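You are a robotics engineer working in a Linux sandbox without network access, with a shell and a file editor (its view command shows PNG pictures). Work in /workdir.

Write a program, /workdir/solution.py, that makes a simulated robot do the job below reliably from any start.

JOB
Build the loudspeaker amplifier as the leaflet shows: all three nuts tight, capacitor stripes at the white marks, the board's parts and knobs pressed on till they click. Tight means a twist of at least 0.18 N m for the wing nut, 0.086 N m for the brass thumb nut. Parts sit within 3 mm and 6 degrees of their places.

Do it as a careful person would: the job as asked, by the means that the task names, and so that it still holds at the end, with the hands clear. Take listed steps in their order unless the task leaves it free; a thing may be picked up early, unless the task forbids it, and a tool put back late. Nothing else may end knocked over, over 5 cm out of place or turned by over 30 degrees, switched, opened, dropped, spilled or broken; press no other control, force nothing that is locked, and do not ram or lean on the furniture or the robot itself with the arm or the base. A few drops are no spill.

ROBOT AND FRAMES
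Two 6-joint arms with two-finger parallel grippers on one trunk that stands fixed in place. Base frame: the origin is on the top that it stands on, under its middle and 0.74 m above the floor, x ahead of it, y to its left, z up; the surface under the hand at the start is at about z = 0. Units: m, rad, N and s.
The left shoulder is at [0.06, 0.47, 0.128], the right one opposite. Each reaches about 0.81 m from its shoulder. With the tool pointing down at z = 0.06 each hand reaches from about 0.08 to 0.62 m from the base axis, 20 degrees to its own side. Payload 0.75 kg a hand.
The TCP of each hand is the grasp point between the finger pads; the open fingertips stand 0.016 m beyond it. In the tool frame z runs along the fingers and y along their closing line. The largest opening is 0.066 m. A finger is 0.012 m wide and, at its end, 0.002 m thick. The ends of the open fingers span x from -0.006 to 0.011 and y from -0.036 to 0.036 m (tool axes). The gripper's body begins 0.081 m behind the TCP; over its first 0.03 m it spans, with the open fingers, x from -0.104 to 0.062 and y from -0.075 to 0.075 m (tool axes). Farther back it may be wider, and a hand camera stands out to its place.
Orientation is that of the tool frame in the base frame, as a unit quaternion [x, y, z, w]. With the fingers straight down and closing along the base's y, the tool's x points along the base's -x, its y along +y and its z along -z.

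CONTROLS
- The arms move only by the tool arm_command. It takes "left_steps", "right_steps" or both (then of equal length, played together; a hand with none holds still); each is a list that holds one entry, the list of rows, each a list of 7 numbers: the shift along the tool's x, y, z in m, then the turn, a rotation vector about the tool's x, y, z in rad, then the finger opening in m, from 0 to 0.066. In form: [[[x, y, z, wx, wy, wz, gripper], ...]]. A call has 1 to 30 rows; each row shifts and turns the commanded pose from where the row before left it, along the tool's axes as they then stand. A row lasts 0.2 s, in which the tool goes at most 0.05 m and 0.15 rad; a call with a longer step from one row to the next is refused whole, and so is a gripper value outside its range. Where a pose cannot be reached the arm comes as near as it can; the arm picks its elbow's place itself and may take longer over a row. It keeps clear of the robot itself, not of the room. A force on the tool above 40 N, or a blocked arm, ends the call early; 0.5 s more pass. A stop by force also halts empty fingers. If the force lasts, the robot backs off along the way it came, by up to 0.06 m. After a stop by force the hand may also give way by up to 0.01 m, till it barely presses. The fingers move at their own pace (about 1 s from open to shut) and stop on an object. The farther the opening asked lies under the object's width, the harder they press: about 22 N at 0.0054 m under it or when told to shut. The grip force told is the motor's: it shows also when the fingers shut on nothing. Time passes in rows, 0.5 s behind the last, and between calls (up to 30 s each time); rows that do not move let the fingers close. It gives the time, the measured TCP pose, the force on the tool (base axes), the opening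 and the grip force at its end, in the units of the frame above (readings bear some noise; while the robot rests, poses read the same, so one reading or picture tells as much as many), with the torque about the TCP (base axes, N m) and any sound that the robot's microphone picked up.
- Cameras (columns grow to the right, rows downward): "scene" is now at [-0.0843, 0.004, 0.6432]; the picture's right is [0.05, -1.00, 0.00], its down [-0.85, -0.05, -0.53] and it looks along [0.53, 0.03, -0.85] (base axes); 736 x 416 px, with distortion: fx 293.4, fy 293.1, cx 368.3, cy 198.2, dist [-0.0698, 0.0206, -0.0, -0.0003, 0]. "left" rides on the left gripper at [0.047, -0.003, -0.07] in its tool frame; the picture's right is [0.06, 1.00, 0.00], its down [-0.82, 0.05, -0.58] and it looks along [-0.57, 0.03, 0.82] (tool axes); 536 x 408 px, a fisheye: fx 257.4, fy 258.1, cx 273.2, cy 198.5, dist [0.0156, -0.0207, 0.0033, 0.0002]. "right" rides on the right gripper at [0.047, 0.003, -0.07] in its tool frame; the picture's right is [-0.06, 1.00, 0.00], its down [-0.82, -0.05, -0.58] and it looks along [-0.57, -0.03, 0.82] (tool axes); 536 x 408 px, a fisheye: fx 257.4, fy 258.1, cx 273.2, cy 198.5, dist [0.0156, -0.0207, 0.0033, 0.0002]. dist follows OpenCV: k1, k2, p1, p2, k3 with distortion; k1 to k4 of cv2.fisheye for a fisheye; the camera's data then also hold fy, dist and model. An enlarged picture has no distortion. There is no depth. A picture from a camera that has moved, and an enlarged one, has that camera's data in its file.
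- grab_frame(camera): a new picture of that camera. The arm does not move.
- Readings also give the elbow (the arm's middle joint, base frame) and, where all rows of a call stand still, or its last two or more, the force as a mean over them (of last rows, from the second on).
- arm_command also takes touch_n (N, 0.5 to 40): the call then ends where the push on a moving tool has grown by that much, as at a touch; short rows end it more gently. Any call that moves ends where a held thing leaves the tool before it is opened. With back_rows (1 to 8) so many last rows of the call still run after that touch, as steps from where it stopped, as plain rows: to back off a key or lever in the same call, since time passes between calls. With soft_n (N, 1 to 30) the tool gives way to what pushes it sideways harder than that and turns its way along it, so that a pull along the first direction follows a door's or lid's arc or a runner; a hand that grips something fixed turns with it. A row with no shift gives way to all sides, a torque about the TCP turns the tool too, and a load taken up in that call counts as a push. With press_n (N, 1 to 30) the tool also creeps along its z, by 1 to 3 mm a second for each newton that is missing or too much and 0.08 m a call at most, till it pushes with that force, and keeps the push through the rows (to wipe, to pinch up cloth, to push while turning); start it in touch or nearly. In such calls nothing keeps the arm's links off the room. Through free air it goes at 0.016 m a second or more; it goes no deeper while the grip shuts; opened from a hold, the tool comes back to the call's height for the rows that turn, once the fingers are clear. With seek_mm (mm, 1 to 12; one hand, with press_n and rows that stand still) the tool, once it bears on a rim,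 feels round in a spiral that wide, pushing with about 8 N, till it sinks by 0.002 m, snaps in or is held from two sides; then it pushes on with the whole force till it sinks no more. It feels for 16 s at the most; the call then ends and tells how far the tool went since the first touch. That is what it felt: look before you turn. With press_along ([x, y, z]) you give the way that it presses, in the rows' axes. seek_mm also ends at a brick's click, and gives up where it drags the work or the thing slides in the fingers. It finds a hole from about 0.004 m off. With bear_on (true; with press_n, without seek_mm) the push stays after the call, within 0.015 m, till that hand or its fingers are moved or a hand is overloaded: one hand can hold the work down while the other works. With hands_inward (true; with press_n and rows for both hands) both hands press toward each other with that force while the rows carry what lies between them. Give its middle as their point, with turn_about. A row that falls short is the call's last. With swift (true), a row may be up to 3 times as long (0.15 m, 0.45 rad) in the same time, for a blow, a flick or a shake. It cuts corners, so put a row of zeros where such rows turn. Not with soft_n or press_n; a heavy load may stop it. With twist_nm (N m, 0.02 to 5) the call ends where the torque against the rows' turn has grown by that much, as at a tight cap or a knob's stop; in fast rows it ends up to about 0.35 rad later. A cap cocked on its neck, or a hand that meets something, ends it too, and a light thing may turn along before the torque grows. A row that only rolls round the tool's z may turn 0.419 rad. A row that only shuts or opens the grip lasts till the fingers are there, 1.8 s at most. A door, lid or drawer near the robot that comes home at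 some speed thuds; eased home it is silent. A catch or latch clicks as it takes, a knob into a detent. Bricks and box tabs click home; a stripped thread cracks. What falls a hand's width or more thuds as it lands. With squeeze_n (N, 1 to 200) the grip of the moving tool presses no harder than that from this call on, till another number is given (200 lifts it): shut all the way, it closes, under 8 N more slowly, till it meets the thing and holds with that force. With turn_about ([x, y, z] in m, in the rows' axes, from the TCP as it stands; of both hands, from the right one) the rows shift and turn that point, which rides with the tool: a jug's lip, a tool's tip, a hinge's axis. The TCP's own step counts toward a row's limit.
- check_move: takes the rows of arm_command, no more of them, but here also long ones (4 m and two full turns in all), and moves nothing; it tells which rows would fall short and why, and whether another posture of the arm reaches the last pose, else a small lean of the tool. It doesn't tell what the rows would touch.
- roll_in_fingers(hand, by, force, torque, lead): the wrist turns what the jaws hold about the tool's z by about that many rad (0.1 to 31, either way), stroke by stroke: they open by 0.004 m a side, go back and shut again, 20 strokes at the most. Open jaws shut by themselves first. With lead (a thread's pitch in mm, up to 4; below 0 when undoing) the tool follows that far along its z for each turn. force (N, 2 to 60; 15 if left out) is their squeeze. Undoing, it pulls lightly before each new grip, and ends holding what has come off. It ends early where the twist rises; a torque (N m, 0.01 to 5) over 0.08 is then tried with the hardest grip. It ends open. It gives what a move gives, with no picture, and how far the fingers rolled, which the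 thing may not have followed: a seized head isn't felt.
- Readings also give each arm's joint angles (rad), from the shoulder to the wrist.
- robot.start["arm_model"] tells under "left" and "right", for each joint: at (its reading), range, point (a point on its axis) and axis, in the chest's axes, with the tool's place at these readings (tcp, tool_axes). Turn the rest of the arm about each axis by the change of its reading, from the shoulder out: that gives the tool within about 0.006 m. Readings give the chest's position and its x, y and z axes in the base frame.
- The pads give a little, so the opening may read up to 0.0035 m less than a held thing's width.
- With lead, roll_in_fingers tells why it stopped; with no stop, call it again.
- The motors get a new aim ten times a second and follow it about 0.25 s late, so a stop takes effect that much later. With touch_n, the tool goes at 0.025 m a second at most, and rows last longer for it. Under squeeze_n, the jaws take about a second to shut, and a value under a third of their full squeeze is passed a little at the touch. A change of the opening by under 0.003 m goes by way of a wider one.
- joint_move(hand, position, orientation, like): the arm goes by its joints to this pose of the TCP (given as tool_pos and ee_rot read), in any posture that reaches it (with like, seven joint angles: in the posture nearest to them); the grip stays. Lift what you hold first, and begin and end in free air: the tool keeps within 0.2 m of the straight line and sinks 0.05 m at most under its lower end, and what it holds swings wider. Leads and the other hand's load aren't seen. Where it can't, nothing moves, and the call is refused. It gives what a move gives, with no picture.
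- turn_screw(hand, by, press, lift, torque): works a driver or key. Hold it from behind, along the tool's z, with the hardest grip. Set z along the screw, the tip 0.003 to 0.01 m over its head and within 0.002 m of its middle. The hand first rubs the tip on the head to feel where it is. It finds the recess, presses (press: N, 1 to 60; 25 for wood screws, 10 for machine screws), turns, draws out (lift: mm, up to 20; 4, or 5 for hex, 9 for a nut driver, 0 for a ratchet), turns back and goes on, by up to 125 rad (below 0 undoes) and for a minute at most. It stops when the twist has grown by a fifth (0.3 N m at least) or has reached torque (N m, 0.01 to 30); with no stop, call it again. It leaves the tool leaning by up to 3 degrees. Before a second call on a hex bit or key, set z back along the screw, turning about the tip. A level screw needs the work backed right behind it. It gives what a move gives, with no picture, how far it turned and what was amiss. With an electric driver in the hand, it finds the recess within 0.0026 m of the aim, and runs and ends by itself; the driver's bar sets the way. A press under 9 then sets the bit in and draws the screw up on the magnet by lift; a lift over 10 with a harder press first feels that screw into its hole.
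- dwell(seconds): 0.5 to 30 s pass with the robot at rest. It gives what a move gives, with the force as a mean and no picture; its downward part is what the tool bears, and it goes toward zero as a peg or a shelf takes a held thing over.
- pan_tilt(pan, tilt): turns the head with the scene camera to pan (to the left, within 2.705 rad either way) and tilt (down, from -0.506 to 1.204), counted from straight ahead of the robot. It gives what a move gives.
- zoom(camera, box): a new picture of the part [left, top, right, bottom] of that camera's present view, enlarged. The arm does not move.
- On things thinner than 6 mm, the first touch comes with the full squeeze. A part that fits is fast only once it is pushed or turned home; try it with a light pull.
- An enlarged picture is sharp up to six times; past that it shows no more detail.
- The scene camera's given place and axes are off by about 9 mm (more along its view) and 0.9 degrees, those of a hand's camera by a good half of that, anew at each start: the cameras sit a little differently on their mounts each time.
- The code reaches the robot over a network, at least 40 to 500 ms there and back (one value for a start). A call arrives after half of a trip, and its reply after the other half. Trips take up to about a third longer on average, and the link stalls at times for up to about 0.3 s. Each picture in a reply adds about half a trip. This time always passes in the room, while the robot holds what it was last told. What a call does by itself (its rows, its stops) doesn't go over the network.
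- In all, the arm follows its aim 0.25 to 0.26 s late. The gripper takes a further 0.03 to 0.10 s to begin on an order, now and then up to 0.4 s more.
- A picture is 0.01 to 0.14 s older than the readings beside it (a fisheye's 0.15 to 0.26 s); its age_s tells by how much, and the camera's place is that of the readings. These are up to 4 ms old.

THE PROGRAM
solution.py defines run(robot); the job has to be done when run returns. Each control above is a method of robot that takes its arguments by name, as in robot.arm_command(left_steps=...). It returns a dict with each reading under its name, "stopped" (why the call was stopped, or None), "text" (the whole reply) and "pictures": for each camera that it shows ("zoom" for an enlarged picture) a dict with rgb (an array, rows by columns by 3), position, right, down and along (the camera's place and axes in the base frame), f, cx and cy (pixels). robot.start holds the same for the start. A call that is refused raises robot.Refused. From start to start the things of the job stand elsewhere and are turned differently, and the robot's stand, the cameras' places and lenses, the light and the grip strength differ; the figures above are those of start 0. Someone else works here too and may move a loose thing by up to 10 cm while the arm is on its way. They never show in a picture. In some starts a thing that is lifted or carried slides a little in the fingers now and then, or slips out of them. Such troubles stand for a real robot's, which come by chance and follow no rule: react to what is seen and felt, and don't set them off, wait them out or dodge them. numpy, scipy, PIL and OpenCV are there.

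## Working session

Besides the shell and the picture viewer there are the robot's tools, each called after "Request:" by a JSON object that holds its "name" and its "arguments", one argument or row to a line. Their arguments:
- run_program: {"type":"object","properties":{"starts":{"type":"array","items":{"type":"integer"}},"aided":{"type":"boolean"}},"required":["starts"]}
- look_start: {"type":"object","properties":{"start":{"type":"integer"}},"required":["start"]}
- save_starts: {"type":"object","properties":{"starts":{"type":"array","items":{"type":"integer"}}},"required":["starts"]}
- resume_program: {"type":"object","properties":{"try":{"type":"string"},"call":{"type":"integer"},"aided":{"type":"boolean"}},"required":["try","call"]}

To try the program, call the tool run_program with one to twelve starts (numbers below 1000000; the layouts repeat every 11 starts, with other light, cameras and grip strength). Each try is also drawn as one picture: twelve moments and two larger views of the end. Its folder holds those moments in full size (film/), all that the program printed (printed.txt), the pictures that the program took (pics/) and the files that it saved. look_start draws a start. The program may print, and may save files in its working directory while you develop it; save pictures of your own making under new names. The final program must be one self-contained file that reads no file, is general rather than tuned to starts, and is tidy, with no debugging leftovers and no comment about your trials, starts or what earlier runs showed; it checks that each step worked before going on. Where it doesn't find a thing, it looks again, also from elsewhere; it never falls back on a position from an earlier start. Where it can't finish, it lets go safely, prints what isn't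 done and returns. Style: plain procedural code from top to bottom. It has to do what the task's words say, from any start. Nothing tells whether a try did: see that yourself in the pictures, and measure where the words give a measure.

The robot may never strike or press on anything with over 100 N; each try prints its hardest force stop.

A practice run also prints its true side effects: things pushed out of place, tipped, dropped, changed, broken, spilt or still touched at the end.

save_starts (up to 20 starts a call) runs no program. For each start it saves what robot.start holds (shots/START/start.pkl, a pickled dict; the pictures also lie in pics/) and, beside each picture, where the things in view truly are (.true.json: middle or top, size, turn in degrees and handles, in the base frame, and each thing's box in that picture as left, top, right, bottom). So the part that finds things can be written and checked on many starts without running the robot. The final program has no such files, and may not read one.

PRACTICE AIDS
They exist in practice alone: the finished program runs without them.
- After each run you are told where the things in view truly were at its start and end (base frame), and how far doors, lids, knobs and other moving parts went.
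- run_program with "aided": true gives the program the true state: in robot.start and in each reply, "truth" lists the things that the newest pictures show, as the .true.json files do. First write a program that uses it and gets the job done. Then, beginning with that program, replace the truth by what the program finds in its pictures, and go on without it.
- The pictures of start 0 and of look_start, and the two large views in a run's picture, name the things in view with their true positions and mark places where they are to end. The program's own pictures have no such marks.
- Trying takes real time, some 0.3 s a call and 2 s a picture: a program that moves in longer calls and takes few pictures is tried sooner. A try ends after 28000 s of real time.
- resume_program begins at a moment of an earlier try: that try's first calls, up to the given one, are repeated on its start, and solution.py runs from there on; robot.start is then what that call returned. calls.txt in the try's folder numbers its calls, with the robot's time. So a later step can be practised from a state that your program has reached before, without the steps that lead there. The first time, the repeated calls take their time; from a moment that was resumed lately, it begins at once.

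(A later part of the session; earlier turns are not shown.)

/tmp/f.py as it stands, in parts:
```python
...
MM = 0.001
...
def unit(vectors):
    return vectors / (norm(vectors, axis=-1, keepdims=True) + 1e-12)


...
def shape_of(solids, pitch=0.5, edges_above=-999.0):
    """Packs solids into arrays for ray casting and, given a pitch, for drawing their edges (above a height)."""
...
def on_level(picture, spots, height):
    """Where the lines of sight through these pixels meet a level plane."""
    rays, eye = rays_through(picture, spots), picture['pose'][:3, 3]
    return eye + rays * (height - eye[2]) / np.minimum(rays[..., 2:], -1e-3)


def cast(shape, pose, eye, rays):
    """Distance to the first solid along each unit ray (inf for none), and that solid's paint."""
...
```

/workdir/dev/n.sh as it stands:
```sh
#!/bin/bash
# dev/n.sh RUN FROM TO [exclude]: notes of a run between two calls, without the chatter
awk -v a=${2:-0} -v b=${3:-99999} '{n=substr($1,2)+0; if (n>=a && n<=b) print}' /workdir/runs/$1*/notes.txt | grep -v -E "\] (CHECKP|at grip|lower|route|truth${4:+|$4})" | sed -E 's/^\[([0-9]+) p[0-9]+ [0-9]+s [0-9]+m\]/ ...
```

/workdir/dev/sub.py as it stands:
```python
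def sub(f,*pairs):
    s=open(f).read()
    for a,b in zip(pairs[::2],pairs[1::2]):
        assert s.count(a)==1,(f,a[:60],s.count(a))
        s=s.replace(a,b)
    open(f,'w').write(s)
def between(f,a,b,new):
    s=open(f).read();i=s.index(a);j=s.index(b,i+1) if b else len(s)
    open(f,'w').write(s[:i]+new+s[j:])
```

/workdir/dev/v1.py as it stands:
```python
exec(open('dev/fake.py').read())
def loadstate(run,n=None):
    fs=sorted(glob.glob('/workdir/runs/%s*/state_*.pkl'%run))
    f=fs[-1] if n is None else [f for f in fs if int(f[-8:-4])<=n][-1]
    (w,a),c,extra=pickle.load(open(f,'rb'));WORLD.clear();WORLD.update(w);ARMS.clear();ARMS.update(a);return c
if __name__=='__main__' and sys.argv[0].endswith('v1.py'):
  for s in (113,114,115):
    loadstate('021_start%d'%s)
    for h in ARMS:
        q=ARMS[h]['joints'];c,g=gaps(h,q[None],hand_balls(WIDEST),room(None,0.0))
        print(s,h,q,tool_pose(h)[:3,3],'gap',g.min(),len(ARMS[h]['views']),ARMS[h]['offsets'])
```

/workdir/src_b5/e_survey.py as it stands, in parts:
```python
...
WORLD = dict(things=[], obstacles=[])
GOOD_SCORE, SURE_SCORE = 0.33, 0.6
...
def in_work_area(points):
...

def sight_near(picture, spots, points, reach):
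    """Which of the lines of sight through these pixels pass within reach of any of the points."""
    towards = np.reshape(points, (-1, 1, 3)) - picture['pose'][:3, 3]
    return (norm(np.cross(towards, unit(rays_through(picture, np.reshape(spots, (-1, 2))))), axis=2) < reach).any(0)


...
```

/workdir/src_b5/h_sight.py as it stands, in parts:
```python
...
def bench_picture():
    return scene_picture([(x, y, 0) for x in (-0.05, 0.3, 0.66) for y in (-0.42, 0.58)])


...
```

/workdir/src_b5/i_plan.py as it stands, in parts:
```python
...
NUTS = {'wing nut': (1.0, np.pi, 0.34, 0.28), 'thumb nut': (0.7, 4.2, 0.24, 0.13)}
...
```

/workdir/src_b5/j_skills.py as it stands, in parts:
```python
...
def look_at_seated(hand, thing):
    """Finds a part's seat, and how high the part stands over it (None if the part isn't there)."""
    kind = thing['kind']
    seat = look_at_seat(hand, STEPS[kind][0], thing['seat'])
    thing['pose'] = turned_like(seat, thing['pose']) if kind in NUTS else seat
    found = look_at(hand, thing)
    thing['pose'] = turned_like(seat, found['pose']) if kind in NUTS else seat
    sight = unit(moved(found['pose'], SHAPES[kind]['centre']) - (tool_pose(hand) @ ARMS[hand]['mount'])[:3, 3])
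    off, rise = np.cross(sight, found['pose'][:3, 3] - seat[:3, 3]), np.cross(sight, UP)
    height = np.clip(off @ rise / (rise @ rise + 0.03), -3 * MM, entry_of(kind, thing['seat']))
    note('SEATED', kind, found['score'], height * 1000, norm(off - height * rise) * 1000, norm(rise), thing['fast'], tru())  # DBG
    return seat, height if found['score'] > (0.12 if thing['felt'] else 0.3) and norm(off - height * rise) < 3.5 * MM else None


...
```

```bash
cd /workdir && grep "FIB\|FALSE ALARM\|DOUBT\|SEATED \(sink\|card\|fuse\|capac\|red\|black\)" runs/026_start*/notes.txt | sed 's/runs.026_start//; s/.notes.txt//' | cut -c1-110; sed -n 185,349p src/e_survey.py
```

```text
158:[995 p204 1787s 51m] FALSE ALARM sink
158:[998 p206 1793s 51m] inspect sink 0.658 DOUBT
158:[1001 p208 1799s 51m] SEATED sink 0.681 0.46 0.0733 0.277 0 []
158:[1237 p263 2208s 60m] FALSE ALARM black knob
158:[1241 p265 2216s 61m] inspect black knob 0.794 DOUBT
158:[1245 p267 2226s 61m] SEATED black knob 0.618 -0.00806 0.269 0.592 0 []
158:[1245 p267 2226s 61m] FALSE ALARM fuse
158:[1249 p269 2235s 61m] inspect fuse 0.633 DOUBT
158:[1253 p271 2245s 61m] SEATED fuse 0.598 0.234 0.13 0.481 0 []
159:[1224 p219 2082s 58m] FALSE ALARM sink
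159:[1228 p221 2091s 58m] inspect sink 0.591 DOUBT
159:[1231 p223 2097s 58m] SEATED sink 0.296 0.835 0.182 0.144 0 []
161:[998 p180 1873s 51m] FIB black knob
161:[1000 p181 1878s 51m] inspect black knob 0.123 DOUBT
161:[1003 p183 1884s 51m] SEATED black knob 0.118 -3 3.75 0.346 0 []
162:[939 p153 1675s 46m] FIB sink
162:[941 p155 1675s 46m] inspect sink 0.0422 DOUBT
162:[944 p157 1681s 46m] SEATED sink 0.00796 6 10.7 0.128 0 []
163:[868 p129 1554s 48m] FIB capacitor
163:[870 p130 1560s 49m] inspect capacitor 0.0345 DOUBT
163:[873 p132 1564s 49m] SEATED capacitor 0.0168 -0.0432 0.0405 0.432 0 []
166:[824 p151 1408s 40m] FALSE ALARM sink
166:[827 p153 1413s 40m] inspect sink 0.529 DOUBT
166:[830 p155 1418s 40m] SEATED sink 0.261 -0.0217 0.0728 0.178 0 []
166:[854 p177 1443s 41m] FIB sink
167:[824 p149 1499s 46m] FALSE ALARM sink
167:[827 p151 1504s 46m] inspect sink 0.705 DOUBT
167:[830 p153 1509s 46m] SEATED sink 0.315 -0.14 0.158 0.0911 0 []
176:[1076 p212 2101s 60m] FIB fuse
176:[1078 p214 2101s 60m] inspect fuse 0 DOUBT
176:[1081 p216 2108s 60m] SEATED fuse 0 0 0 0.126 0 []

def paint_spots(picture, kind, known, lasts):
    """Middles of the patches of a thing's paint that no known thing accounts for; near its last places, also on top of those."""
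    small, paint = shrunk(picture, 2), PARTS[kind][1]
    hsv = to_hsv(small, small['rgb'])
    mask = likeness(hsv, PAINT[paint]) > 0.75
    spots = np.c_[columns, rows]
    keep = in_work_area(on_level(small, spots, 0.008))
    eye = small['pose'][:3, 3]
    _, under, which = cast_all([(grown(shape), pose) for shape, pose in [(SHAPES['chassis'], WORLD['chassis'])] + known], eye,
                               unit(rays_through(small, spots[keep])))
    on_plate = (which == 0) & (under == PAINT['grey'])
    on_top = (which > 0) & (likeness(hsv[rows[keep], columns[keep]], under) < 0.2) & sight_near(small, spots[keep], lasts, ASTRAY)
    if paint in ('grey', 'white'):
        plate = np.zeros(mask.shape + (1,), np.float32)
        plate[rows[keep], columns[keep], 0] = on_plate
        usual = cv2.blur(small['rgb'] * plate, (45, 45)) / (cv2.blur(plate, (45, 45))[..., None] + 1e-6)
        on_plate &= abs(small['rgb'] / (usual + 1) - 1).max(2)[rows[keep], columns[keep]] > 0.13
    keep[keep] = (which < 0) | on_plate | on_top
    mask[rows[~keep], columns[~keep]] = False
    mask = cv2.morphologyEx(mask.astype(np.uint8), cv2.MORPH_OPEN, np.ones((2, 2)))
    count, _, stats, middles = cv2.connectedComponentsWithStats(cv2.morphologyEx(mask, cv2.MORPH_CLOSE, np.ones((7, 7))))
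    spots = []
    for index in range(1, count):
        size = SHAPES[kind]['size'] * small['f'] / norm(on_level(small, middles[index], 0) - eye)
        if (0.02 if kind == 'wing nut' else 0.2) < stats[index, cv2.CC_STAT_AREA] / size ** 2 < 6:
            spots.append(middles[index] * 2 + 0.5)
    return np.reshape(spots, (-1, 2))


def grown(shape, margin=1.5 * MM):
    """The shape made a little larger all round, for ray casting."""
    return dict(shape, offset=shape['offset'] + margin, extent=shape['extent'] + 2 * margin,
                radius=np.where(shape['radius'] > 0, shape['radius'] + margin, 0))


def misses_at(kind, pose):
    """How often a hand has come in vain for such a thing here."""
    return sum(one == kind and norm((place - pose)[:3, 3]) < 0.012 for one, place in WORLD['misses'])


def find_kind(picture, kind, hands, point=np.zeros(3), reach=9.0):
    """Fits of the unknown things of one kind that a wide picture shows (within reach of a point), the surest first."""
    known = things_in_place() + hands
    wanted = [thing for thing in loose_things(kind) if thing['pose'] is None]
    lasts = [thing['last'][:3, 3] * [1, 1, 0] for thing in wanted if thing['last'] is not None]
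    spots = paint_spots(picture, kind, known, lasts)
    spots = spots[sight_near(picture, spots, point, reach)]
    found = [examine(picture, kind, spot, known + fixtures()[1:]) for spot in spots]
    if sum(one['score'] > SURE_SCORE for one in found) < len(wanted):
        found += [examine_leaning(picture, kind, spot, known + fixtures()[1:]) for spot in spots[sight_near(picture, spots, lasts, ASTRAY)]]
    for candidate in found:
        candidate['score'] *= 0.65 ** misses_at(kind, candidate['pose'])
        if kind in ('pad', 'disc'):
            candidate['score'] *= min(1.0, abs(unit(moved(inv(candidate['pose']), picture['pose'][:3, 3]))[2]) / 0.45)
    sure, taken = [], [moved(pose, shape['centre']) for shape, pose in known if shape is SHAPES[kind]]
    for candidate in sorted(found, key=lambda one: -one['score']):
        middle = moved(candidate['pose'], SHAPES[kind]['centre'])
        if candidate['score'] > GOOD_SCORE and in_work_area(middle) and all(norm(middle - other) > 0.011 for other in taken):
            sure.append(candidate)
            taken.append(middle)
    note('find', kind, len(spots), [round(float(one['score']), 2) for one in found])  # DBG
    return sure


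def top_view(picture):
    """The bench seen straight from above: its colours and the place of each cell."""
    x, y = np.meshgrid(np.arange(0.0, 0.7, 0.003), np.arange(-0.5, 0.66, 0.003), indexing='ij')
    points = np.stack([x, y, 0 * x], -1)
    small = shrunk(picture, 4)
    return cv2.remap(small['rgb'], pixels(small, points).astype(np.float32), None, cv2.INTER_LINEAR), points


def patches(mask, least):
    """The connected patches of a mask with at least so many cells, the largest first."""
    _, labels, stats, _ = cv2.connectedComponentsWithStats(
        cv2.morphologyEx(mask.astype(np.uint8), cv2.MORPH_OPEN, np.ones((3, 3))))
    return [labels == 1 + index for index in np.argsort(-stats[1:, cv2.CC_STAT_AREA]) if stats[1 + index, cv2.CC_STAT_AREA] >= least]


def white_balance(colours, brightness=0.55):
    """Gains that make the chassis plate, of which these are colours, a middle grey."""
    return (brightness / np.maximum(np.median(colours, 0), 1)).astype(np.float32)


def find_fixtures(picture):
    """Finds the mat, the chassis and the trays, and corrects the picture's colours and its camera's pose by them."""
    top, points = top_view(picture)
    hsv = to_hsv(picture, top)
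    blue = patches((abs(hsv[..., 0] - 207) < 14) & (hsv[..., 1] > 0.32) & (points[..., 1] > -0.34), 150)
    if not blue:
        return False
    cells = points[np.any(blue, 0)]
    low, high = cells.min(0), cells.max(0)
    over_mat = ((points[..., 1] > low[1]) & (points[..., 1] < high[1]) & (points[..., 0] < high[0] + 0.012)
                & (points[..., 0] > 0.08))
    grey = patches(over_mat & (hsv[..., 1] < 0.26) & (hsv[..., 2] > 0.2) & (abs(hsv[..., 0] - 35) > 25) | over_mat & (hsv[..., 1] < 0.13), 1500)
    if not grey:
        return False
    picture['gain'] = white_balance(top[grey[0]])
    hsv = to_hsv(picture, top)
    (x, y), sides, angle = cv2.minAreaRect(points[grey[0]][:, :2].astype(np.float32))
    lengthwise = np.radians(angle if sides[0] > sides[1] else angle + 90)
    loose = spread(15, 1.2)
    found = {'mat': best_fit(picture, 'mat', [shift(*(low + high) / 2) @ about_z(a) for a in (-0.03, 0, 0.03)], 0.08, loose, [], 1)}
    level_camera(picture, found)
    flat = spread((15, 15, 1), (0.3, 0.3, 3))
    found['chassis'] = best_fit(picture, 'chassis', [shift(x, y) @ about_z(lengthwise + a) for a in (0, np.pi)], 0.03, flat, [])
    middle = found['mat']['pose'][:3, 3]
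    for kind, offset, reach in (('small tray', (-0.03, -0.25, 0), 0.07), ('large tray', (-0.03, 0.24, 0), 0.1)):
        poses = [shift(*middle + offset) @ about_z(a) for a in np.radians(np.arange(-42, 43, 3))]
        found[kind] = best_fit(picture, 'stocked tray' if kind == 'large tray' else kind, poses, reach, flat,
                               [(SHAPES['mat'], found['mat']['pose'])])
    for _ in range(2):
        for kind in FIXTURES:
            others = [(SHAPES[other], found[other]['pose']) for other in FIXTURES if other != kind]
            found[kind] = fit(picture, SHAPES[kind], found[kind]['pose'], spread(3, 0.5), others, (4, 3, 2))
        level_camera(picture, found)
    note('fixtures', {kind: round(found[kind]['score'], 2) for kind in FIXTURES})  # DBG
    if min(one['score'] for one in found.values()) < 0.18 or found['chassis']['score'] < 0.35:
        return False
    WORLD.update({kind: found[kind]['pose'] for kind in FIXTURES})
    WORLD['bench'] = shape_of([(paint, moved(WORLD[kind], corners), radius) for kind in FIXTURES
                               for paint, corners, radius in SOLIDS[kind]], 1.5)
    find_surroundings(picture)
    return True


def level_camera(picture, found):
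    """Moves the camera so that the fixtures lie flat on the bench, and settles their poses."""
    total, pull, levers = np.diag(np.diag(spread(20, 2))[2:5]), np.zeros(3), {}
    for kind, one in found.items():
        x, y, z = one['pose'][:3, 3]
        levers[kind] = np.array([z, -one['pose'][1, 2], one['pose'][0, 2]]), np.array([[1, y, -x], [0, 1, 0], [0, 0, 1]])
        weight = inv(inv(one['weight'] + spread(50, 10))[2:5, 2:5] + inv(spread(0.7, 0.05))[2:5, 2:5])
        total += levers[kind][1].T @ weight @ levers[kind][1]
        pull -= levers[kind][1].T @ weight @ levers[kind][0]
    lift, roll, pitch = np.linalg.solve(total, pull)
    correction = frame(rotation([roll, pitch, 0]), (0, 0, lift))
    picture['pose'] = correction @ picture['pose']
    for kind, one in found.items():
        weight = one['weight'] + spread(50, 10)
        off = levers[kind][0] + levers[kind][1] @ [lift, roll, pitch]
        dx, dy, turn = np.linalg.solve(weight[np.ix_([0, 1, 5], [0, 1, 5])], weight[[0, 1, 5], 2:5] @ off)
        pose = correction @ one['pose']
        one['pose'] = shift(pose[0, 3] + dx, pose[1, 3] + dy) @ about_z(heading(pose) + turn)


def find_surroundings(picture):
    """Finds what the arms have to keep clear of: the wall, the other kit on its red mat, the leaflets."""
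    top, points = top_view(picture)
    x, y = points[:, 0, 0], points[0, :, 1]
    far, middle = WORLD['mat'][0, 3] + 0.1575, WORLD['mat'][1, 3]
    WORLD['wall'], WORLD['kit edge'] = middle + 0.52, middle - 0.405
    paper = to_hsv(picture, top)[..., 1] < 0.16
    strip = paper[(x > far + 0.045) & (x < far + 0.065)].mean(0) * (y > WORLD['kit edge']) * (y < WORLD['wall'] - 0.03)
    centre = y[np.convolve(strip, np.ones(int(0.436 / (y[1] - y[0]))), 'same').argmax()]
    foot = x[((paper[:, abs(y - centre) < 0.2].mean(1) > 0.5) & (x > far) | (x > far + 0.04)).argmax()]
    WORLD['leaflets'] = [(foot, centre - 0.218, centre + 0.218), (far + 0.003, middle - 0.88, middle - 0.448)]
    solids = [(paint, moved(WORLD['mat'], corners), radius) for paint, corners, radius in ROOM_BY_THE_MAT]
    for foot, right, left in np.array(WORLD['leaflets']) / MM:
        solids.append(block('side', *([(x, y, z) for x, y in ((front, right), (950, right), (950, left), (front, left))]
                                      for front, z in ((foot, 0), (foot + 148, 265)))))
    WORLD['obstacles'] = solids
```

```bash
cd /workdir && sed -n 338,352p runs/026_start157/notes.txt | cut -c1-220; ls runs/026_start157/fits/*scene* | head -3; python3 - <<'EOF'
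import cv2
im=cv2.imread('/workdir/runs/026_start157/fits/0359_scene.jpg');print(im.shape)
cv2.imwrite('/workdir/pics/a.png',cv2.resize(im,None,fx=1400/im.shape[1],fy=1400/im.shape[1],interpolation=cv2.INTER_AREA))
EOF
sed -n 1,168p src/e_survey.py
```

```text
[335 p79 608s 15m] MOVE spacer right 0.00914 seat [ 0.28 -0.06  0.01] lean 0 w 0.012 None
[335 p79 608s 15m] route right 4 2
[337 p80 613s 15m] look spacer 0.000449 1 [ 0.04 -8.1   0.01 -0.57 -0.02 -0.09]
[338 p81 613s 15m] find spacer 0 []
[338 p81 613s 15m] second look 0.000756 []
[338 p81 613s 15m] TROUBLE spacer the spacer is not where it was
[338 p81 613s 15m] route right 4 0.9
[359 p101 618s 15m] fixture chassis 0.916 [ 0.02 -0.02 -0.34  0.15  0.51 -1.11]
[359 p101 618s 15m] fixture small tray 0.91 [-0.09  0.05  0.16  0.07 -0.18 -0.01]
[359 p101 618s 15m] fixture large tray 0.956 [ 0.38  0.35 -0.28 -1.16  0.01  0.63]
[359 p101 618s 15m] find spacer 10 [0.02, 0.23, 0.11, 0.27, 0.38, 0.02, 0.02, 0.18, 0.07, 0.0, 0.06]
[359 p101 618s 15m] found spacer 1 []
[359 p101 618s 15m] CHECKPOINT advance spacer
[359 p101 618s 15m] MOVE spacer right 0.0218 seat [ 0.28 -0.06  0.01] lean 5 w 0.012 None
[359 p101 618s 15m] route right 2 2
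runs/026_start157/fits/0359_scene.jpg
runs/026_start157/fits/0458_scene.jpg
runs/026_start157/fits/0510_scene.jpg
(1403, 2838, 3)

# ---------------------------------------------------------------- what is where

# WORLD holds what is known of the room: the pose of each fixture and the list of loose things.
WORLD = dict(things=[], obstacles=[])
GOOD_SCORE, SURE_SCORE = 0.33, 0.6
# How far from where it was last a thing is looked for on top of others, or leaning on them.
ASTRAY = 0.12


def fixtures():
    return [(SHAPES[kind], WORLD[kind]) for kind in FIXTURES if kind in WORLD]


def things_in_place(but=None):
    return [(SHAPES[thing['kind']], thing['pose']) for thing in WORLD['things']
            if thing is not but and thing['pose'] is not None]


def near(things, point, radius):
    return [(shape, pose) for shape, pose in things if norm(moved(pose, shape['centre']) - point) < radius + shape['size']]


def pose_of(carrier):
    return WORLD[carrier] if carrier in FIXTURES else next(thing['pose'] for thing in WORLD['things'] if thing['kind'] == carrier)


def follow_fixture(kind, old, new):
    """Slides a tray, or the chassis with all that is on it, as a frame on it has gone from one pose to another."""
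    change = shift(*new[:2, 3]) @ about_z(twist_between(old, new)[5]) @ shift(*-old[:2, 3])
    WORLD[kind] = change @ WORLD[kind]
    for thing in WORLD['things']:
        if kind == 'chassis' and thing['seat'] is not None and thing['pose'] is not None:
            thing['pose'] = change @ thing['pose']


def level_at(point):
    """The height of the surface that a small thing would rest on here."""
    level = 0.0
    decks = [(WORLD[kind], size, height) for kind, size, height in
             (('small tray', (113, 82), 14), ('large tray', (135, 90), 8), ('chassis', (135, 70), PLATE))]
    decks += [(WORLD['large tray'] @ shift(0.098, y), (13, 13), 20) for y in (-0.048, 0.048)]
    decks += [(thing['pose'], (75, 55), 0) for thing in WORLD['things'] if thing['kind'] == 'board' and thing['done']]
    for pose, size, height in decks:
        if (abs(moved(inv(pose), point)[:2]) < np.array(size) * MM).all():
            level = max(level, pose[2, 3] + height * MM)
    return level


def tray_seats(kind):
    return [WORLD['small tray'] @ shift(x * MM, y * MM, 14 * MM) @ about_z(np.pi / 2) for x, y in TRAY_HOLES.get(kind, ())]


def turns(kind, count):
    ways = PARTS[kind][2]
    return [about_z(angle) for angle in np.arange(count // ways if ways else 1) * 2 * np.pi / count]


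def rest_poses(kind, level):
    """The ways a thing can rest on a surface, each with its middle above the origin."""
    shape = SHAPES[kind]
    ways = []
    if kind not in ('card', 'fuse', 'sink'):
        ways += [(turn, -shape['low'][2]) for turn in turns(kind, 36 if kind == 'board' else 24)]
    if kind in ('thumb nut', 'red knob', 'black knob'):
        ways.append((about_x(np.pi), shape['high'][2]))
    if kind not in ('board', 'pad', 'disc', 'transformer'):
        ways += [(about_z(angle) @ about_x(np.pi / 2), shape['high'][1])
                 for angle in np.arange(12 if kind == 'spacer' else 24) * np.pi / 12]
    return [frame(turn, (*-moved(turn, shape['centre'])[:2], level + height)) for turn, height in ways]


def pins_show(picture, pose, others):
    """How clearly the heat sink's pins stand out from the next gap between its fins; below 0 where they are missing."""
    pins = np.array([(x + dx, 0, z) for x in (-12.7, 12.7) for dx in (-0.6, 0, 0.6) for z in (-1.5, -3, -4.5, -5.2)]) * MM
    points, eye = moved(pose, np.vstack([pins, pins * [0.61, 1, 1]])), picture['pose'][:3, 3]
    colours = cv2.remap(picture['rgb'], pixels(picture, points).reshape(2, -1, 2).astype(np.float32), None, cv2.INTER_LINEAR).astype(float)
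    seen = cast_all([(SHAPES['sink'], pose), *others], eye, unit(points - eye))[0] > norm(points - eye, axis=1) - 4 * MM
    contrast = norm(colours[0] - colours[1], axis=1) / (20 + 0.25 * colours.max((0, 2)))
    return (seen.reshape(2, -1).all(0) * (np.minimum(contrast, 1) - 0.4)).mean()


def best_fit(picture, kind, poses, reach, belief, others, tries=3, guesses=()):
    """Searches for a thing in these poses and fits the likeliest ones, and the guesses as they are."""
    shape = SHAPES[kind]
    best = unseen(poses[0])
    for pose in [*search(picture, shape, poses, reach, others, 45 if shape['size'] > 0.06 else 22)[:tries], *guesses]:
        middle = moved(pose, shape['centre'])
        rough = facing(picture, middle, 1.5 * shape['size'], shape['size'] / (110 if shape['size'] > 0.06 else 40))
        found = fit(rough, shape, pose, belief, others, (7, 5, 3), step=3)
        found = fit(picture, shape, found['pose'], belief, others, (5, 3, 2), pose)
        if found['score'] > best['score']:
            best = found
    if kind in ('capacitor', 'sink') and best['score'] > 0.1:
        ends = [np.eye(4)] + [shift(z=0.03) @ about_y(np.pi)] * int(best['pose'][2, 2] < 0.5)
        rolls = turns(kind, 36 if kind == 'capacitor' else 2)
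        poses = [likeliest(picture, shape, [best['pose'] @ end @ roll for roll in rolls], others) for end in ends]
        best = max((fit(picture, shape, pose, belief, others, (3, 2)) for pose in poses),
                   key=lambda found: found['score'] + (0.25 * pins_show(picture, found['pose'], others) if kind == 'sink' else 0))
    return best


def examine(picture, kind, spot, others):
    """Tries a thing of this kind at a spot of a scene picture, on each surface that it could stand on."""
    shape = SHAPES[kind]
    belief = spread((10, 10, 8), (7, 7, 15)) if kind == 'board' else spread((10, 10, 0.7), (3, 3, 15))
    rise = shape['centre'][2] - shape['low'][2]
    around = [on_level(picture, spot, height + rise) + (dx, dy, 0) for height in (0, 0.02)
              for dx, dy in ((0, 0), (0.008, 0), (-0.008, 0), (0, 0.008), (0, -0.008))]
    best = unseen(np.eye(4))
    for level in [0.014] if kind == 'board' else sorted({level_at(point) for point in around}):
        point = on_level(picture, spot, level + rise)
        poses = [shift(*point[:2]) @ pose for pose in rest_poses(kind, level)]
        poses += [seat @ turn for seat in tray_seats(kind) if norm(seat[:2, 3] - point[:2]) < 0.02 and level > 0.01
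                  for turn in turns(kind, 24 if kind == 'capacitor' else 2)]
        found = best_fit(picture, kind, poses, 0.006 + 0.3 * shape['size'], belief, near(others, point, 0.06),
                         6 if kind == 'wing nut' else 3)
        if kind != 'board' and abs(level_at(moved(found['pose'], shape['centre'])) - level) > MM:
            found['score'] *= 0.8
        found['score'] *= min(1.0, found['share'] / 0.6) ** 2
        if found['score'] > best['score']:
            best = found
    return best


def ground_under(points, others):
    """The height of the topmost surface at each of these places."""
    eye = points.mean(0) + 50 * UP
    return np.maximum(eye[2] - cast_all(others, eye, unit(points - eye))[0], 0)


def leaning_turns(kind):
    """Turns of a thing that are spread round each of the ways in which it can rest."""
    rings = ((0, 1), (0.3, 6), (0.6, 12), (0.95, 16)) if is_round(kind) else ((0, 1), (0.35, 6))
    chosen = []
    for turn in (frame(rotation(polar(tilt, 360 * index / count, 0))) @ frame(rest)
                 for tilt, count in rings for index in range(count) for rest in rest_poses(kind, 0.0)):
        if not is_round(kind) or all(turn[:3, 2] @ other[:3, 2] < 0.972 for other in chosen):
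            chosen.append(turn)
    return chosen


def examine_leaning(picture, kind, spot, others):
    """Tries a thing of this kind at a spot of a picture, lying on or leaning against what is there."""
    shape, eye, ray = SHAPES[kind], picture['pose'][:3, 3], unit(rays_through(picture, [spot]))
    behind = max((eye + ray[0] * min(cast_all(others, eye, ray)[0][0], 9))[2], 0)
    point = on_level(picture, spot, min(behind, 0.05) + 0.3 * shape['size'])
    others = near(others, point, 0.03 + shape['size'])
    solid = [(one, pose) for one, pose in others if any(one is known for known in SHAPES.values())]
    ground = ground_under(point + np.mgrid[-1:1:15j, -1:1:15j, 0:1].reshape(3, -1).T * (shape['size'] + 0.004), solid)
    if abs(ground - level_at(point)).max() < 2 * MM:
        return unseen(np.eye(4))
    poses = []
    for turn in leaning_turns(kind):
        rim, height = moved(turn, shape['point'][::len(shape['point']) // 60] - shape['centre']), point[2]
        for share in (1, 0.5):
            points = rim + on_level(picture, spot, height)
            height += share * np.percentile(ground_under(points, solid) - points[:, 2], 90)
        poses.append(shift(*on_level(picture, spot, height + MM)) @ turn @ shift(*-shape['centre']))
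    sunk = [(one, raised(pose, -3 * MM)) for one, pose in others]
    found = best_fit(picture, kind, poses, 0.006 + 0.4 * shape['size'], spread((10, 10, 6), (12, 12, 15)), sunk, 8)
    return dict(found, score=0.88 * found['score'] * min(1.0, found['share'] / 0.5) ** 2)


def shrunk(picture, factor):
    return dict(picture, rgb=cv2.resize(picture['rgb'], None, fx=1 / factor, fy=1 / factor, interpolation=cv2.INTER_AREA),
                f=picture['f'] / factor, centre=(picture['centre'] + 0.5) / factor - 0.5)
```

View /workdir/pics/a.png

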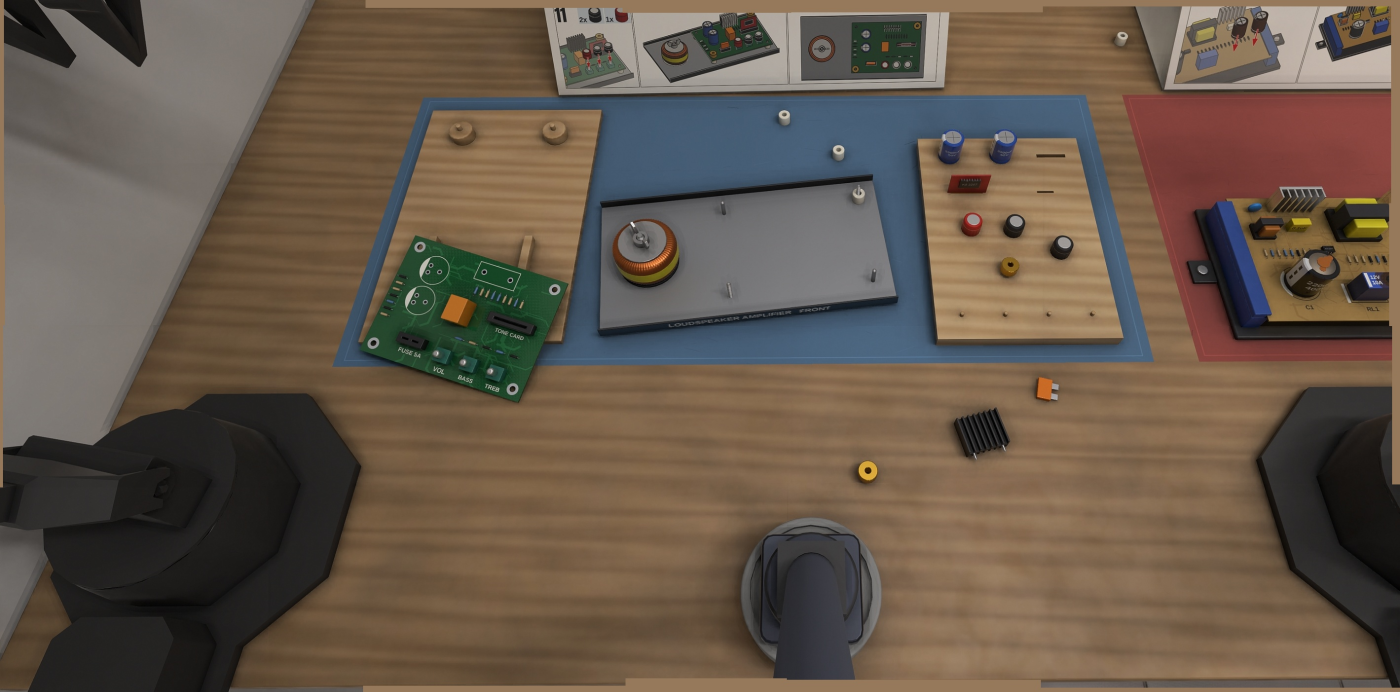

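```bash
cd /workdir && cat > /tmp/q.py <<'EOF'
import sys
sys.argv=['x']
exec(open('dev/v1.py').read())
for s in (176,166,167,157,158,159,160,161,162,163,164):
    loadstate('026_start%d'%s,100)
    print(s%11,'mat',WORLD['mat'][:2,3].round(3),'leaflets',np.round(WORLD['leaflets'],3).tolist(),'kit edge %.3f wall %.3f'%(WORLD['kit edge'],WORLD['wall']), in_work_area(np.array([0.594,-0.359,0])))
EOF
python3 /tmp/q.py; grep -n "ROOM_BY_THE_MAT" -A8 src/c_parts.py | head -30; grep -n "in_work_area" src/*.py | cut -c1-140
```

```text
0 mat [0.357 0.063] leaflets [[0.549, -0.067, 0.369], [0.518, -0.817, -0.385]] kit edge -0.342 wall 0.583 False
1 mat [0.346 0.06 ] leaflets [[0.504, -0.223, 0.213], [0.506, -0.82, -0.388]] kit edge -0.345 wall 0.580 False
2 mat [0.345 0.052] leaflets [[0.528, -0.178, 0.258], [0.506, -0.828, -0.396]] kit edge -0.353 wall 0.572 False
3 mat [0.356 0.059] leaflets [[0.522, -0.154, 0.282], [0.517, -0.821, -0.389]] kit edge -0.346 wall 0.579 False
4 mat [0.326 0.107] leaflets [[0.519, -0.118, 0.318], [0.487, -0.773, -0.341]] kit edge -0.298 wall 0.627 False
5 mat [0.343 0.069] leaflets [[0.528, -0.151, 0.285], [0.503, -0.811, -0.379]] kit edge -0.336 wall 0.589 False
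6 mat [0.358 0.073] leaflets [[0.516, -0.238, 0.198], [0.519, -0.807, -0.375]] kit edge -0.332 wall 0.593 False
7 mat [0.366 0.052] leaflets [[0.543, -0.187, 0.249], [0.527, -0.828, -0.396]] kit edge -0.353 wall 0.572 False
8 mat [0.353 0.064] leaflets [[0.534, -0.217, 0.219], [0.514, -0.816, -0.384]] kit edge -0.341 wall 0.584 False
9 mat [0.361 0.163] leaflets [[0.519, -0.133, 0.303], [0.521, -0.717, -0.285]] kit edge -0.242 wall 0.683 False
10 mat [0.337 0.06 ] leaflets [[0.51, -0.115, 0.321], [0.497, -0.82, -0.388]] kit edge -0.345 wall 0.580 False
104:ROOM_BY_THE_MAT = [box('side', 0, 620, 1600, 200, 0, 900), box('side', -70, -428, 26, 26, 0, 8), box('side', -70, -589, 142, 300, 0, 11),
105-                   box('side', -70, -593, 130, 300, 0, 39), box('side', -70, -615, 125, 260, 0, 80)]
106-ROBOT_STANDS = {hand: [rod('side', 0, 0, 100, 0, 25), rod('side', 0, 0, 68, 0, 700), rod('side', 50, y, 234, 0, 10),
107-                       rod('side', 60, y, 156, 0, 85), box('side', -50, y, 120, 110, 0, 65)] for hand, y in (('left', 470), ('right', -470))}
108-FIXTURES = ('mat', 'chassis', 'small tray', 'large tray')
109-SHAPES = {kind: shape_of(solids, 1.5 if kind in FIXTURES + ('stocked tray',) else 0.7 if kind == 'board' else 0.35)
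110-          for kind, solids in SOLIDS.items()}
111-
112-# The loose things in the order of search: how many, the paint that gives them away, and in how many
src/e_survey.py:170:def in_work_area(points):
src/e_survey.py:193:    keep = in_work_area(on_level(small, spots, 0.008))
src/e_survey.py:244:        if candidate['score'] > GOOD_SCORE and in_work_area(middle) and all(norm(middle - other) > 0.011 for other in ta
src/i_plan.py:104:    spots = spots[in_work_area(spots)]
```

```bash
cd /workdir && cat dev/t2.py; cat dev/par.sh; grep -n "def cast_all" -B32 -A22 src/b_shapes.py src/d_vision.py | cut -d- -f3- | cut -c1-170 | tail -60; grep -n "def shape_of" -A36 src/b_shapes.py | cut -c1-170
```

```text
exec(open('dev/fake.py').read())
def tilt(T): return int(round(np.degrees(np.arcsin(T[2,0]))))
for s in layouts([int(a) for a in sys.argv[1:]] or range(22,33)):
    o=[];t0=time.time();hops=0
    for kind in STEPS:
        while free_seats(kind):
            todo=[t for t in WORLD['things'] if t['kind']==kind and not t['done']]
            moves=[plan(t) for t in todo];i=int(np.argmin([m['cost'] for m in moves]));t=todo[i];m=moves[i];txt='%s(%.1f)'%(kind[:6],m['cost'])
            for k in range(5):
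                if np.isinf(m['cost']): txt+=' FAIL %s'%(NOTES[-1][2:],);m=dict(seat=free_seats(kind)[0]);t['pose']=pose_of(STEPS[kind][0])@m['seat'];break
                hops+=1;txt+=' %s%d>%d'%(m['hand'][0].upper(),tilt(m['start']@m['hold']),tilt(m['goal']@m['hold']));t['pose']=m['goal']
                if m['seat'] is not None: break
                txt+='@%d,%d%s'%(*(m['goal'][:2,3]*100),'' if m['goal'][2,2]>0.5 else 'ly');m=plan(t)
            t['done']=True;t['seat']=m['seat'] if m.get('seat') is not None else free_seats(kind)[0];o+=[txt] if moves[i]['cost']>0.6 else []
    print(s,'%.0fs %d hops |'%(time.time()-t0,hops),' | '.join(o),flush=True)
#!/bin/sh
export OMP_NUM_THREADS=1 OPENBLAS_NUM_THREADS=1
python3 $1 22 23 24 25 26 > /tmp/a.txt 2>&1 & python3 $1 27 28 29 30 31 32 > /tmp/b.txt 2>&1; wait; cat /tmp/a.txt /tmp/b.txt | sed 's/array//g; s/np.int64//g; s/np.float[0-9]*//g'
def rays_through(picture, spots):
    flat = (np.asarray(spots, float) - picture['centre']) / picture['f']
    return np.concatenate([flat, np.ones_like(flat[..., :1])], -1) @ picture['pose'][:3, :3].T


def on_level(picture, spots, height):
    """Where the lines of sight through these pixels meet a level plane."""
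    rays, eye = rays_through(picture, spots), picture['pose'][:3, 3]
    return eye + rays * (height - eye[2]) / np.minimum(rays[..., 2:], -1e-3)


def cast(shape, pose, eye, rays):
    """Distance to the first solid along each unit ray (inf for none), and that solid's paint."""
    eye, rays = moved(inv(pose), eye), rays @ pose[:3, :3]
    towards = shape['middle'] - eye
    ray, solid = np.nonzero((towards ** 2).sum(1) - (rays @ towards.T) ** 2 < shape['extent'] ** 2)
    slope = np.einsum('kpc,kc->kp', shape['normal'][solid], rays[ray]) + 1e-12
    crossing = (shape['offset'] - shape['normal'] @ eye)[solid] / slope
    radius = np.where(shape['radius'] > 0, shape['radius'], 10.0)[solid]
    a = (rays[ray, :2] ** 2).sum(1) + 1e-12
    b = (rays[ray, :2] * towards[solid, :2]).sum(1)
    square = b * b - a * ((towards[solid, :2] ** 2).sum(1) - radius ** 2)
    root = np.sqrt(np.maximum(square, 0))
    near = np.maximum(np.where(slope < 0, crossing, -np.inf).max(1), (b - root) / a)
    far = np.minimum(np.where(slope > 0, crossing, np.inf).min(1), (b + root) / a)
    hits = np.nonzero((square > 0) & (near < far) & (near > 0))[0]
    hits = hits[np.argsort(-near[hits])]
    distance, paint = np.full(len(rays), np.inf), np.zeros(len(rays), int)
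    distance[ray[hits]], paint[ray[hits]] = near[hits], shape['paint'][solid[hits]]
    return distance, paint


src/d_vision.py:41:def cast_all(things, eye, rays):
    """As cast, for several (shape, pose) pairs; also tells which of them is hit (-1 for none)."""
    distance, paint, which = np.full(len(rays), np.inf), np.zeros(len(rays), int), np.full(len(rays), -1)
    for index, (shape, pose) in enumerate(things):
        reach, colour = cast(shape, pose, eye, rays)
        nearer = reach < distance
        distance[nearer], paint[nearer], which[nearer] = reach[nearer], colour[nearer], index
    return distance, paint, which


def outline(picture, shape, pose, others=(), step=5.0):
    """The thing's edges as this picture should show them, with the paints on their two sides."""
    eye = picture['pose'][:3, 3]
    local_eye = moved(inv(pose), eye)
    pixel = max(norm(local_eye - shape['centre']), 0.05) / picture['f']
    use = np.nonzero(shape['rank'] % max(1, int(step * pixel / shape['pitch'] + 0.5)) == 0)[0]
    local, side = shape['point'][use], shape['side'][use, None]
    away = (local_eye - local) * [1, 1, 0]
    share = np.minimum(shape['radius'][shape['owner'][use], None] * abs(side) / norm(away, axis=1)[:, None], 1)
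    local = local + share ** 2 * away + side * share * np.sqrt(1 - share ** 2) * np.cross(UP, away)
    point = moved(pose, local)
    spot = pixels(picture, point)
    height, width = picture['rgb'].shape[:2]
71:def shape_of(solids, pitch=0.5, edges_above=-999.0):
72-    """Packs solids into arrays for ray casting and, given a pitch, for drawing their edges (above a height)."""
73-    corners = np.array([solid[1] for solid in solids])
74-    middle = corners.mean(1)
75-    faces = corners[:, np.array(BLOCK_FACES)]
76-    normal = unit(np.cross(faces[:, :, 1] - faces[:, :, 0], faces[:, :, 2] - faces[:, :, 0]))
77-    normal *= np.sign(((faces[:, :, 0] - middle[:, None]) * normal).sum(2))[..., None]
78-    low, high = corners.min((0, 1)), corners.max((0, 1))
79-    shape = dict(paint=np.array([solid[0] for solid in solids]), radius=np.array([solid[2] for solid in solids]),
80-                 middle=middle, extent=norm(corners - middle[:, None], axis=2).max(1), normal=normal,
81-                 offset=(faces[:, :, 0] * normal).sum(2), corners=corners, low=low, high=high, centre=(low + high) / 2, size=norm(high - low) / 2)
82-    if pitch:
83-        runs = [edge_points(solid[1], solid[2], pitch * MM) for solid in solids]
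84-        runs = [run[run[:, 2] > edges_above * MM] for run in runs]
85-        points = np.vstack(runs)
86-        shape.update(point=points[:, :3], direction=points[:, 3:6], rank=points[:, 6].astype(int), side=points[:, 7],
87-                     pitch=pitch * MM, owner=np.repeat(np.arange(len(solids)), [len(run) for run in runs]))
88-    return shape
```

```bash
cd /workdir && grep -h "REPLAN\|is not where" /dev/null runs/02[1256]_start*/notes.txt -H | sed 's/runs.0..._*start//; s/.notes.txt//' | grep -v "^runs/026_start15[79]" | awk '/REPLAN/{s=$0; sub(/.*REPLAN \[/,"",s); split(s,a," "); if (a[1]*a[1]+a[2]*a[2]>225) print; next} {print}' | cut -c1-120 | awk -F: '{c[$1]++; if (c[$1]<=2) print}'
```

```text
110:[393 p88 702s 26m] TROUBLE spacer the spacer is not where it was
110:[746 p194 1317s 54m] TROUBLE thumb nut the thumb nut is not where it was
111:[476 p120 835s 31m] TROUBLE thumb nut the thumb nut is not where it was
111:[1177 p317 1983s 81m] TROUBLE fuse the fuse is not where it was
116:[531 p106 859s 37m] TROUBLE spacer the spacer is not where it was
116:[1951 p516 2638s 92m] TROUBLE spacer the spacer is not where it was
117:[685 p143 1197s 54m] TROUBLE capacitor the capacitor is not where it was
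117:[760 p172 1312s 57m] REPLAN [    2.26    30.33     1.02   547.73   -12.27 -3085.64]
118:[1106 p253 1867s 76m] TROUBLE fuse the fuse is not where it was
118:[1229 p299 2065s 82m] TROUBLE fuse the fuse is not where it was
119:[107 p51 213s 8m] TROUBLE transformer the transformer is not where it was
119:[466 p136 816s 31m] TROUBLE spacer the spacer is not where it was
121:[402 p95 657s 24m] REPLAN [  -61.96   230.09   -12.04 -1057.73 -1078.91     3.4 ]
121:[406 p97 670s 25m] TROUBLE spacer the spacer is not where it was
123:[116 p68 192s 8m] TROUBLE pad the pad is not where it was
123:[153 p93 243s 9m] TROUBLE pad the pad is not where it was
124:[702 p134 1360s 58m] REPLAN [  -28.36    -7.89     0.28   834.28 -3009.69    -5.87]
125:[705 p153 1516s 63m] TROUBLE capacitor the capacitor is not where it was
125:[759 p180 1619s 66m] REPLAN [ -15.92   25.25    0.64 2023.2  1260.31 1945.54]
126:[163 p65 281s 10m] TROUBLE disc the disc is not where it was
126:[193 p88 311s 11m] TROUBLE disc the disc is not where it was
129:[1046 p215 1678s 68m] REPLAN [   -0.6    -15.62    -0.3   2326.04    -7.31 -2082.79]
130:[106 p51 242s 8m] REPLAN [47.11 53.94  0.04 14.99 18.01 -0.25]
133:[308 p83 590s 20m] REPLAN [  55.46   82.38   18.52 2371.79   70.9    29.35]
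133:[363 p97 669s 22m] TROUBLE spacer the spacer is not where it was
147:[166 p65 295s 10m] REPLAN [ 55.41  12.58   0.07  -7.47 -10.47 -17.36]
148:[420 p114 788s 25m] REPLAN [-17.97  -1.96  -0.   -17.24  11.61  -0.28]
153:[386 p93 709s 23m] REPLAN [ 1.59 76.16  0.03 10.61 -9.16  0.08]
157:[338 p81 613s 15m] TROUBLE spacer the spacer is not where it was
157:[434 p123 752s 17m] TROUBLE spacer the spacer is not where it was
159:[1263 p248 2197s 60m] TROUBLE sink the sink is not where it was
159:[1303 p276 2351s 64m] REPLAN [  -0.61   77.79    6.65 -280.69  336.71 1607.12]
160:[160 p63 290s 6m] TROUBLE wing nut the wing nut is not where it was
168:[162 p63 272s 6m] TROUBLE wing nut the wing nut is not where it was
```

```bash
cd /workdir && grep -h "inspect " runs/026_start*/notes.txt | sed 's/.*inspect //; s/ knob/knob/' | awk '$2>0.13{n[$1]++; if(!($1 in m)||$2<m[$1])m[$1]=$2} END{for(k in m)print k,n[k],m[k]}'; grep -h "withdrawn" runs/026_start*/notes.txt | tr -d '[]' | awk '{z=$NF; n++; if(z<-5)c++; if(z<m)m=z} END{print "withdraw",n,c,m}'; grep "blocked" runs/026_start*/notes.txt | awk '$NF>9' | sed 's/runs.026_start//; s/.notes.txt//' | cut -c1-90; grep "\] turn\|tighten" runs/026_start163/notes.txt | tail -42 | cut -c1-110 | sed 's/ p[0-9]* [0-9]*s [0-9]*m//' | awk '/tighten/{printf "%s ",$3; next}{print "\n"$0}'; grep -h "24 p21.*find spacer\|find spacer" runs/026_start1{58,60,61,62}/notes.txt | head -5 | cut -c1-150
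```

```text
redknob 24 0.704
sink 61 0.479
capacitor 147 0.394
blackknob 25 0.663
card 47 0.589
fuse 35 0.554
withdraw 362 39 -14.93
157:[484 p153 830s 19m] blocked 0 -1.89 17.9
157:[652 p251 1140s 23m] blocked 1 -6.4 16.6
157:[956 p440 1663s 31m] TROUBLE spacer stopped in row 22 (right hand): the arm was blocke
159:[119 p66 191s 4m] blocked 0 -1.57 10.3
167:[407 p97 693s 17m] blocked 0 -1.83 11.5
167:[803 p145 1468s 46m] blocked 0 -1.52 9.4
176:[447 p99 839s 18m] blocked 0 -1.21 10.5

[760] turn -2.46 -2.22 w 14.4 twist -0.0656 h 0.614 [ 0.81  0.94 -1.84] stopped in row 3 (left 
0.0746 0.167 0.196 0.0846 0.126 0.0746 0.165 0.157 0.0237 0.156 0.0536 0.138 0.00502 
[780] turn -2.46 -1.13 w 15 twist -0.0687 h 0.587 [ 0.93 -1.51 -1.43] stopped in row 11 (left h
0.0924 0.198 0.189 0.2 0.198 0.188 0.187 0.157 0.126 0.103 0.177 0.149 0.137 0.106 0.0138 0.0965 
[801] turn -2.46 -2.13 w 15 twist -0.106 h 0.438 [-0.28 -0.   -0.83] stopped in row 4 (left han
0.105 0.105 0.186 0.185 0.115 0.104 0.106 0.0949 0.0439 0.147 [24 p21 8s 1m] find spacer 16 [0.84, 0.03, 0.17, 0.33, 0.28, 0.75, 0.26, 0.31, 0.32, 0.74, 0.34, 0.04, 0.03, 0.69, 0.37, 0.12]
[378 p88 674s 16m] find spacer 2 [0.17, 0.49, 0.2, 0.54]
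[517 p118 879s 20m] find spacer 3 [0.68, 0.68, 0.11]
[521 p120 890s 20m] find spacer 1 [0.29, 0.45]
[525 p122 902s 20m] find spacer 3 [0.65, 0.65, 0.17]
```

```bash
cd /workdir && cat > /tmp/e2.py <<'EOF'
exec(open('dev/sub.py').read())
between('src/e_survey.py','def in_work_area(points):','def sight_near(','''def on_open_bench(points):
    """Whether places lie on the bench, clear of the wall, the leaflets and the robot."""
    x, y = points[..., 0], points[..., 1]
    inside = (x > -0.09) & (x < 0.75) & (y > WORLD['kit edge'] - 0.14) & (y < WORLD['wall'] - 0.01)
    for foot, right, left in WORLD['leaflets']:
        inside &= (x < foot) | (y < right) | (y > left)
    for cx, cy, radius in ((0, 0, 0.055), (0.05, 0.47, 0.105), (0.05, -0.47, 0.105)):
        inside &= np.hypot(x - cx, y - cy) > radius
    return inside


def on_own_side(points):
    """Whether places lie on this kit's side of the other kit's mat."""
    return points[..., 1] > WORLD['kit edge'] - 0.02


''')
sub('src/e_survey.py','''    keep = in_work_area(on_level(small, spots, 0.008))
    eye = small['pose'][:3, 3]
''','''    places, eye = on_level(small, spots, 0.008), small['pose'][:3, 3]
    keep = on_open_bench(places) & (on_own_side(places) | (paint != 'red'))
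    keep[keep] = cast(shape_of(WORLD['obstacles'], None), np.eye(4), eye, unit(places[keep] - eye))[0] > norm(places[keep] - eye, axis=1)
''','''        if candidate['score'] > GOOD_SCORE and in_work_area(middle) and all(norm(middle - other) > 0.011 for other in taken):
''','''        least = GOOD_SCORE if on_own_side(middle) else 0.5
        if candidate['score'] > least and on_open_bench(middle) and all(norm(middle - other) > 0.011 for other in taken):
''')
sub('src/i_plan.py','spots[in_work_area(spots)]','spots[on_open_bench(spots) & on_own_side(spots)]')
sub('src/h_sight.py','for x in (-0.05, 0.3, 0.66) for y in (-0.42, 0.58)','for x in (-0.05, 0.3, 0.72) for y in (-0.42, 0.58)')
sub('src/j_skills.py','''    return seat, height if found['score'] > (0.12 if thing['felt'] else 0.3) and norm(off - height * rise) < 3.5 * MM else None
''','''    least = 0.12 if thing['felt'] else 0.3 if kind in NUTS else 0.17
    return seat, height if found['score'] > least and norm(off - height * rise) < 3.5 * MM else None
''')
EOF
python3 /tmp/e2.py && python3 dev/strip.py /tmp/f.py && sed -n 112,120p src/c_parts.py && cat dev/s9.py | cut -c1-220; ls runs/026_start157/pics | head -5
```

```text
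undefined []
unused []
2313 lines; longest 160
twice []
# The loose things in the order of search: how many, the paint that gives them away, and in how many
# ways they fit their seat (0: turned any way).
PARTS = {
    'board': (1, 'green', 1), 'transformer': (1, 'copper', 0), 'capacitor': (2, 'blue', 1), 'card': (1, 'deep red', 2),
    'fuse': (1, 'amber', 2), 'thumb nut': (2, 'brass', 0), 'red knob': (1, 'deep red', 0), 'pad': (1, 'black', 0),
    'sink': (1, 'black', 2), 'black knob': (2, 'black', 0), 'disc': (1, 'grey', 0), 'spacer': (4, 'white', 0),
    'wing nut': (1, 'grey', 2),
}

exec(open('dev/fake.py').read())
for s,m,tr in scenes([int(a) for a in sys.argv[1:]]):
    WORLD.clear();WORLD.update(things=[],misses=[],dice=np.random.default_rng(0));ideal_arms();t0=time.time()
    ok=find_fixtures(m)
    WORLD['things'] = [dict(kind=kind, pose=None, last=None, seat=None, done=False, fumbles=0, tries=0) for kind in PARTS for _ in range(PARTS[kind][0])]
    NOTES.clear();find_things(m)
    print(s,ok,'%.0fs'%(time.time()-t0),[t['kind'] for t in WORLD['things'] if t['pose'] is None],' '.join('%s%s'%(n[1][:5],[x for x in sorted(n[3],reverse=True) if x>0.25]) for n in NOTES if n[0]=='find').replace('0.','
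    pickle.dump(dict(WORLD),open('dev/world_%d.pkl'%s,'wb'))
000_left.json
000_left.png
000_right.json
000_right.png
000_scene.json
```

```bash
cd /workdir && python3 - <<'EOF'
exec(open('dev/sub.py').read())
sub('src/e_survey.py',"keep = on_open_bench(places) & (on_own_side(places) | (paint != 'red'))","keep = on_open_bench(places)")
EOF
ls runs/026_start157/pics | sed -n 7,14p; cat runs/026_start157/pics/003_zoom.json | tr -d ' \n' | cut -c1-400; echo; for x in "159 114 121" "167 402 410" "167 798 806" "176 442 450"; do set -- $x; W=100 dev/n.sh 026_start$1 $2 $3 "route|in hand"; echo; done
```

```text
005_scene.json
005_scene.png
006_zoom.json
006_zoom.png
007_zoom.json
007_zoom.png
008_zoom.json
008_zoom.png

114 look pad 0.528 1 [-0.28 -0.92 0.42 2.68 -2.32 -61.26]
119 blocked 0 -1.57 10.3
120 shut 52.9 56 [0.54 -1.12 1.29 -3.46 -1.17 0.85]

402 look spacer 0.453 1 [-0.64 0.45 -0.18 62.76 56.61 0.41]
407 blocked 0 -1.83 11.5
408 shut 10.9 12 [0.57 1. 1.83 -5.42 -5.2 -2.81]

798 look sink 0.622 1 [-0.37 0.5 0.35 -12.76 -36.65 5.96]
803 blocked 0 -1.52 9.4
804 shut 34.9 36 [0.45 2.69 0.84 0.81 3.09 -1.6 ]

447 blocked 0 -1.21 10.5
448 shut 10.7 12 [1.18 1.1 1.08 4.06 0.66 -5.03]
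cat: runs/026_start157/pics/003_zoom.json: No such file or directory
```

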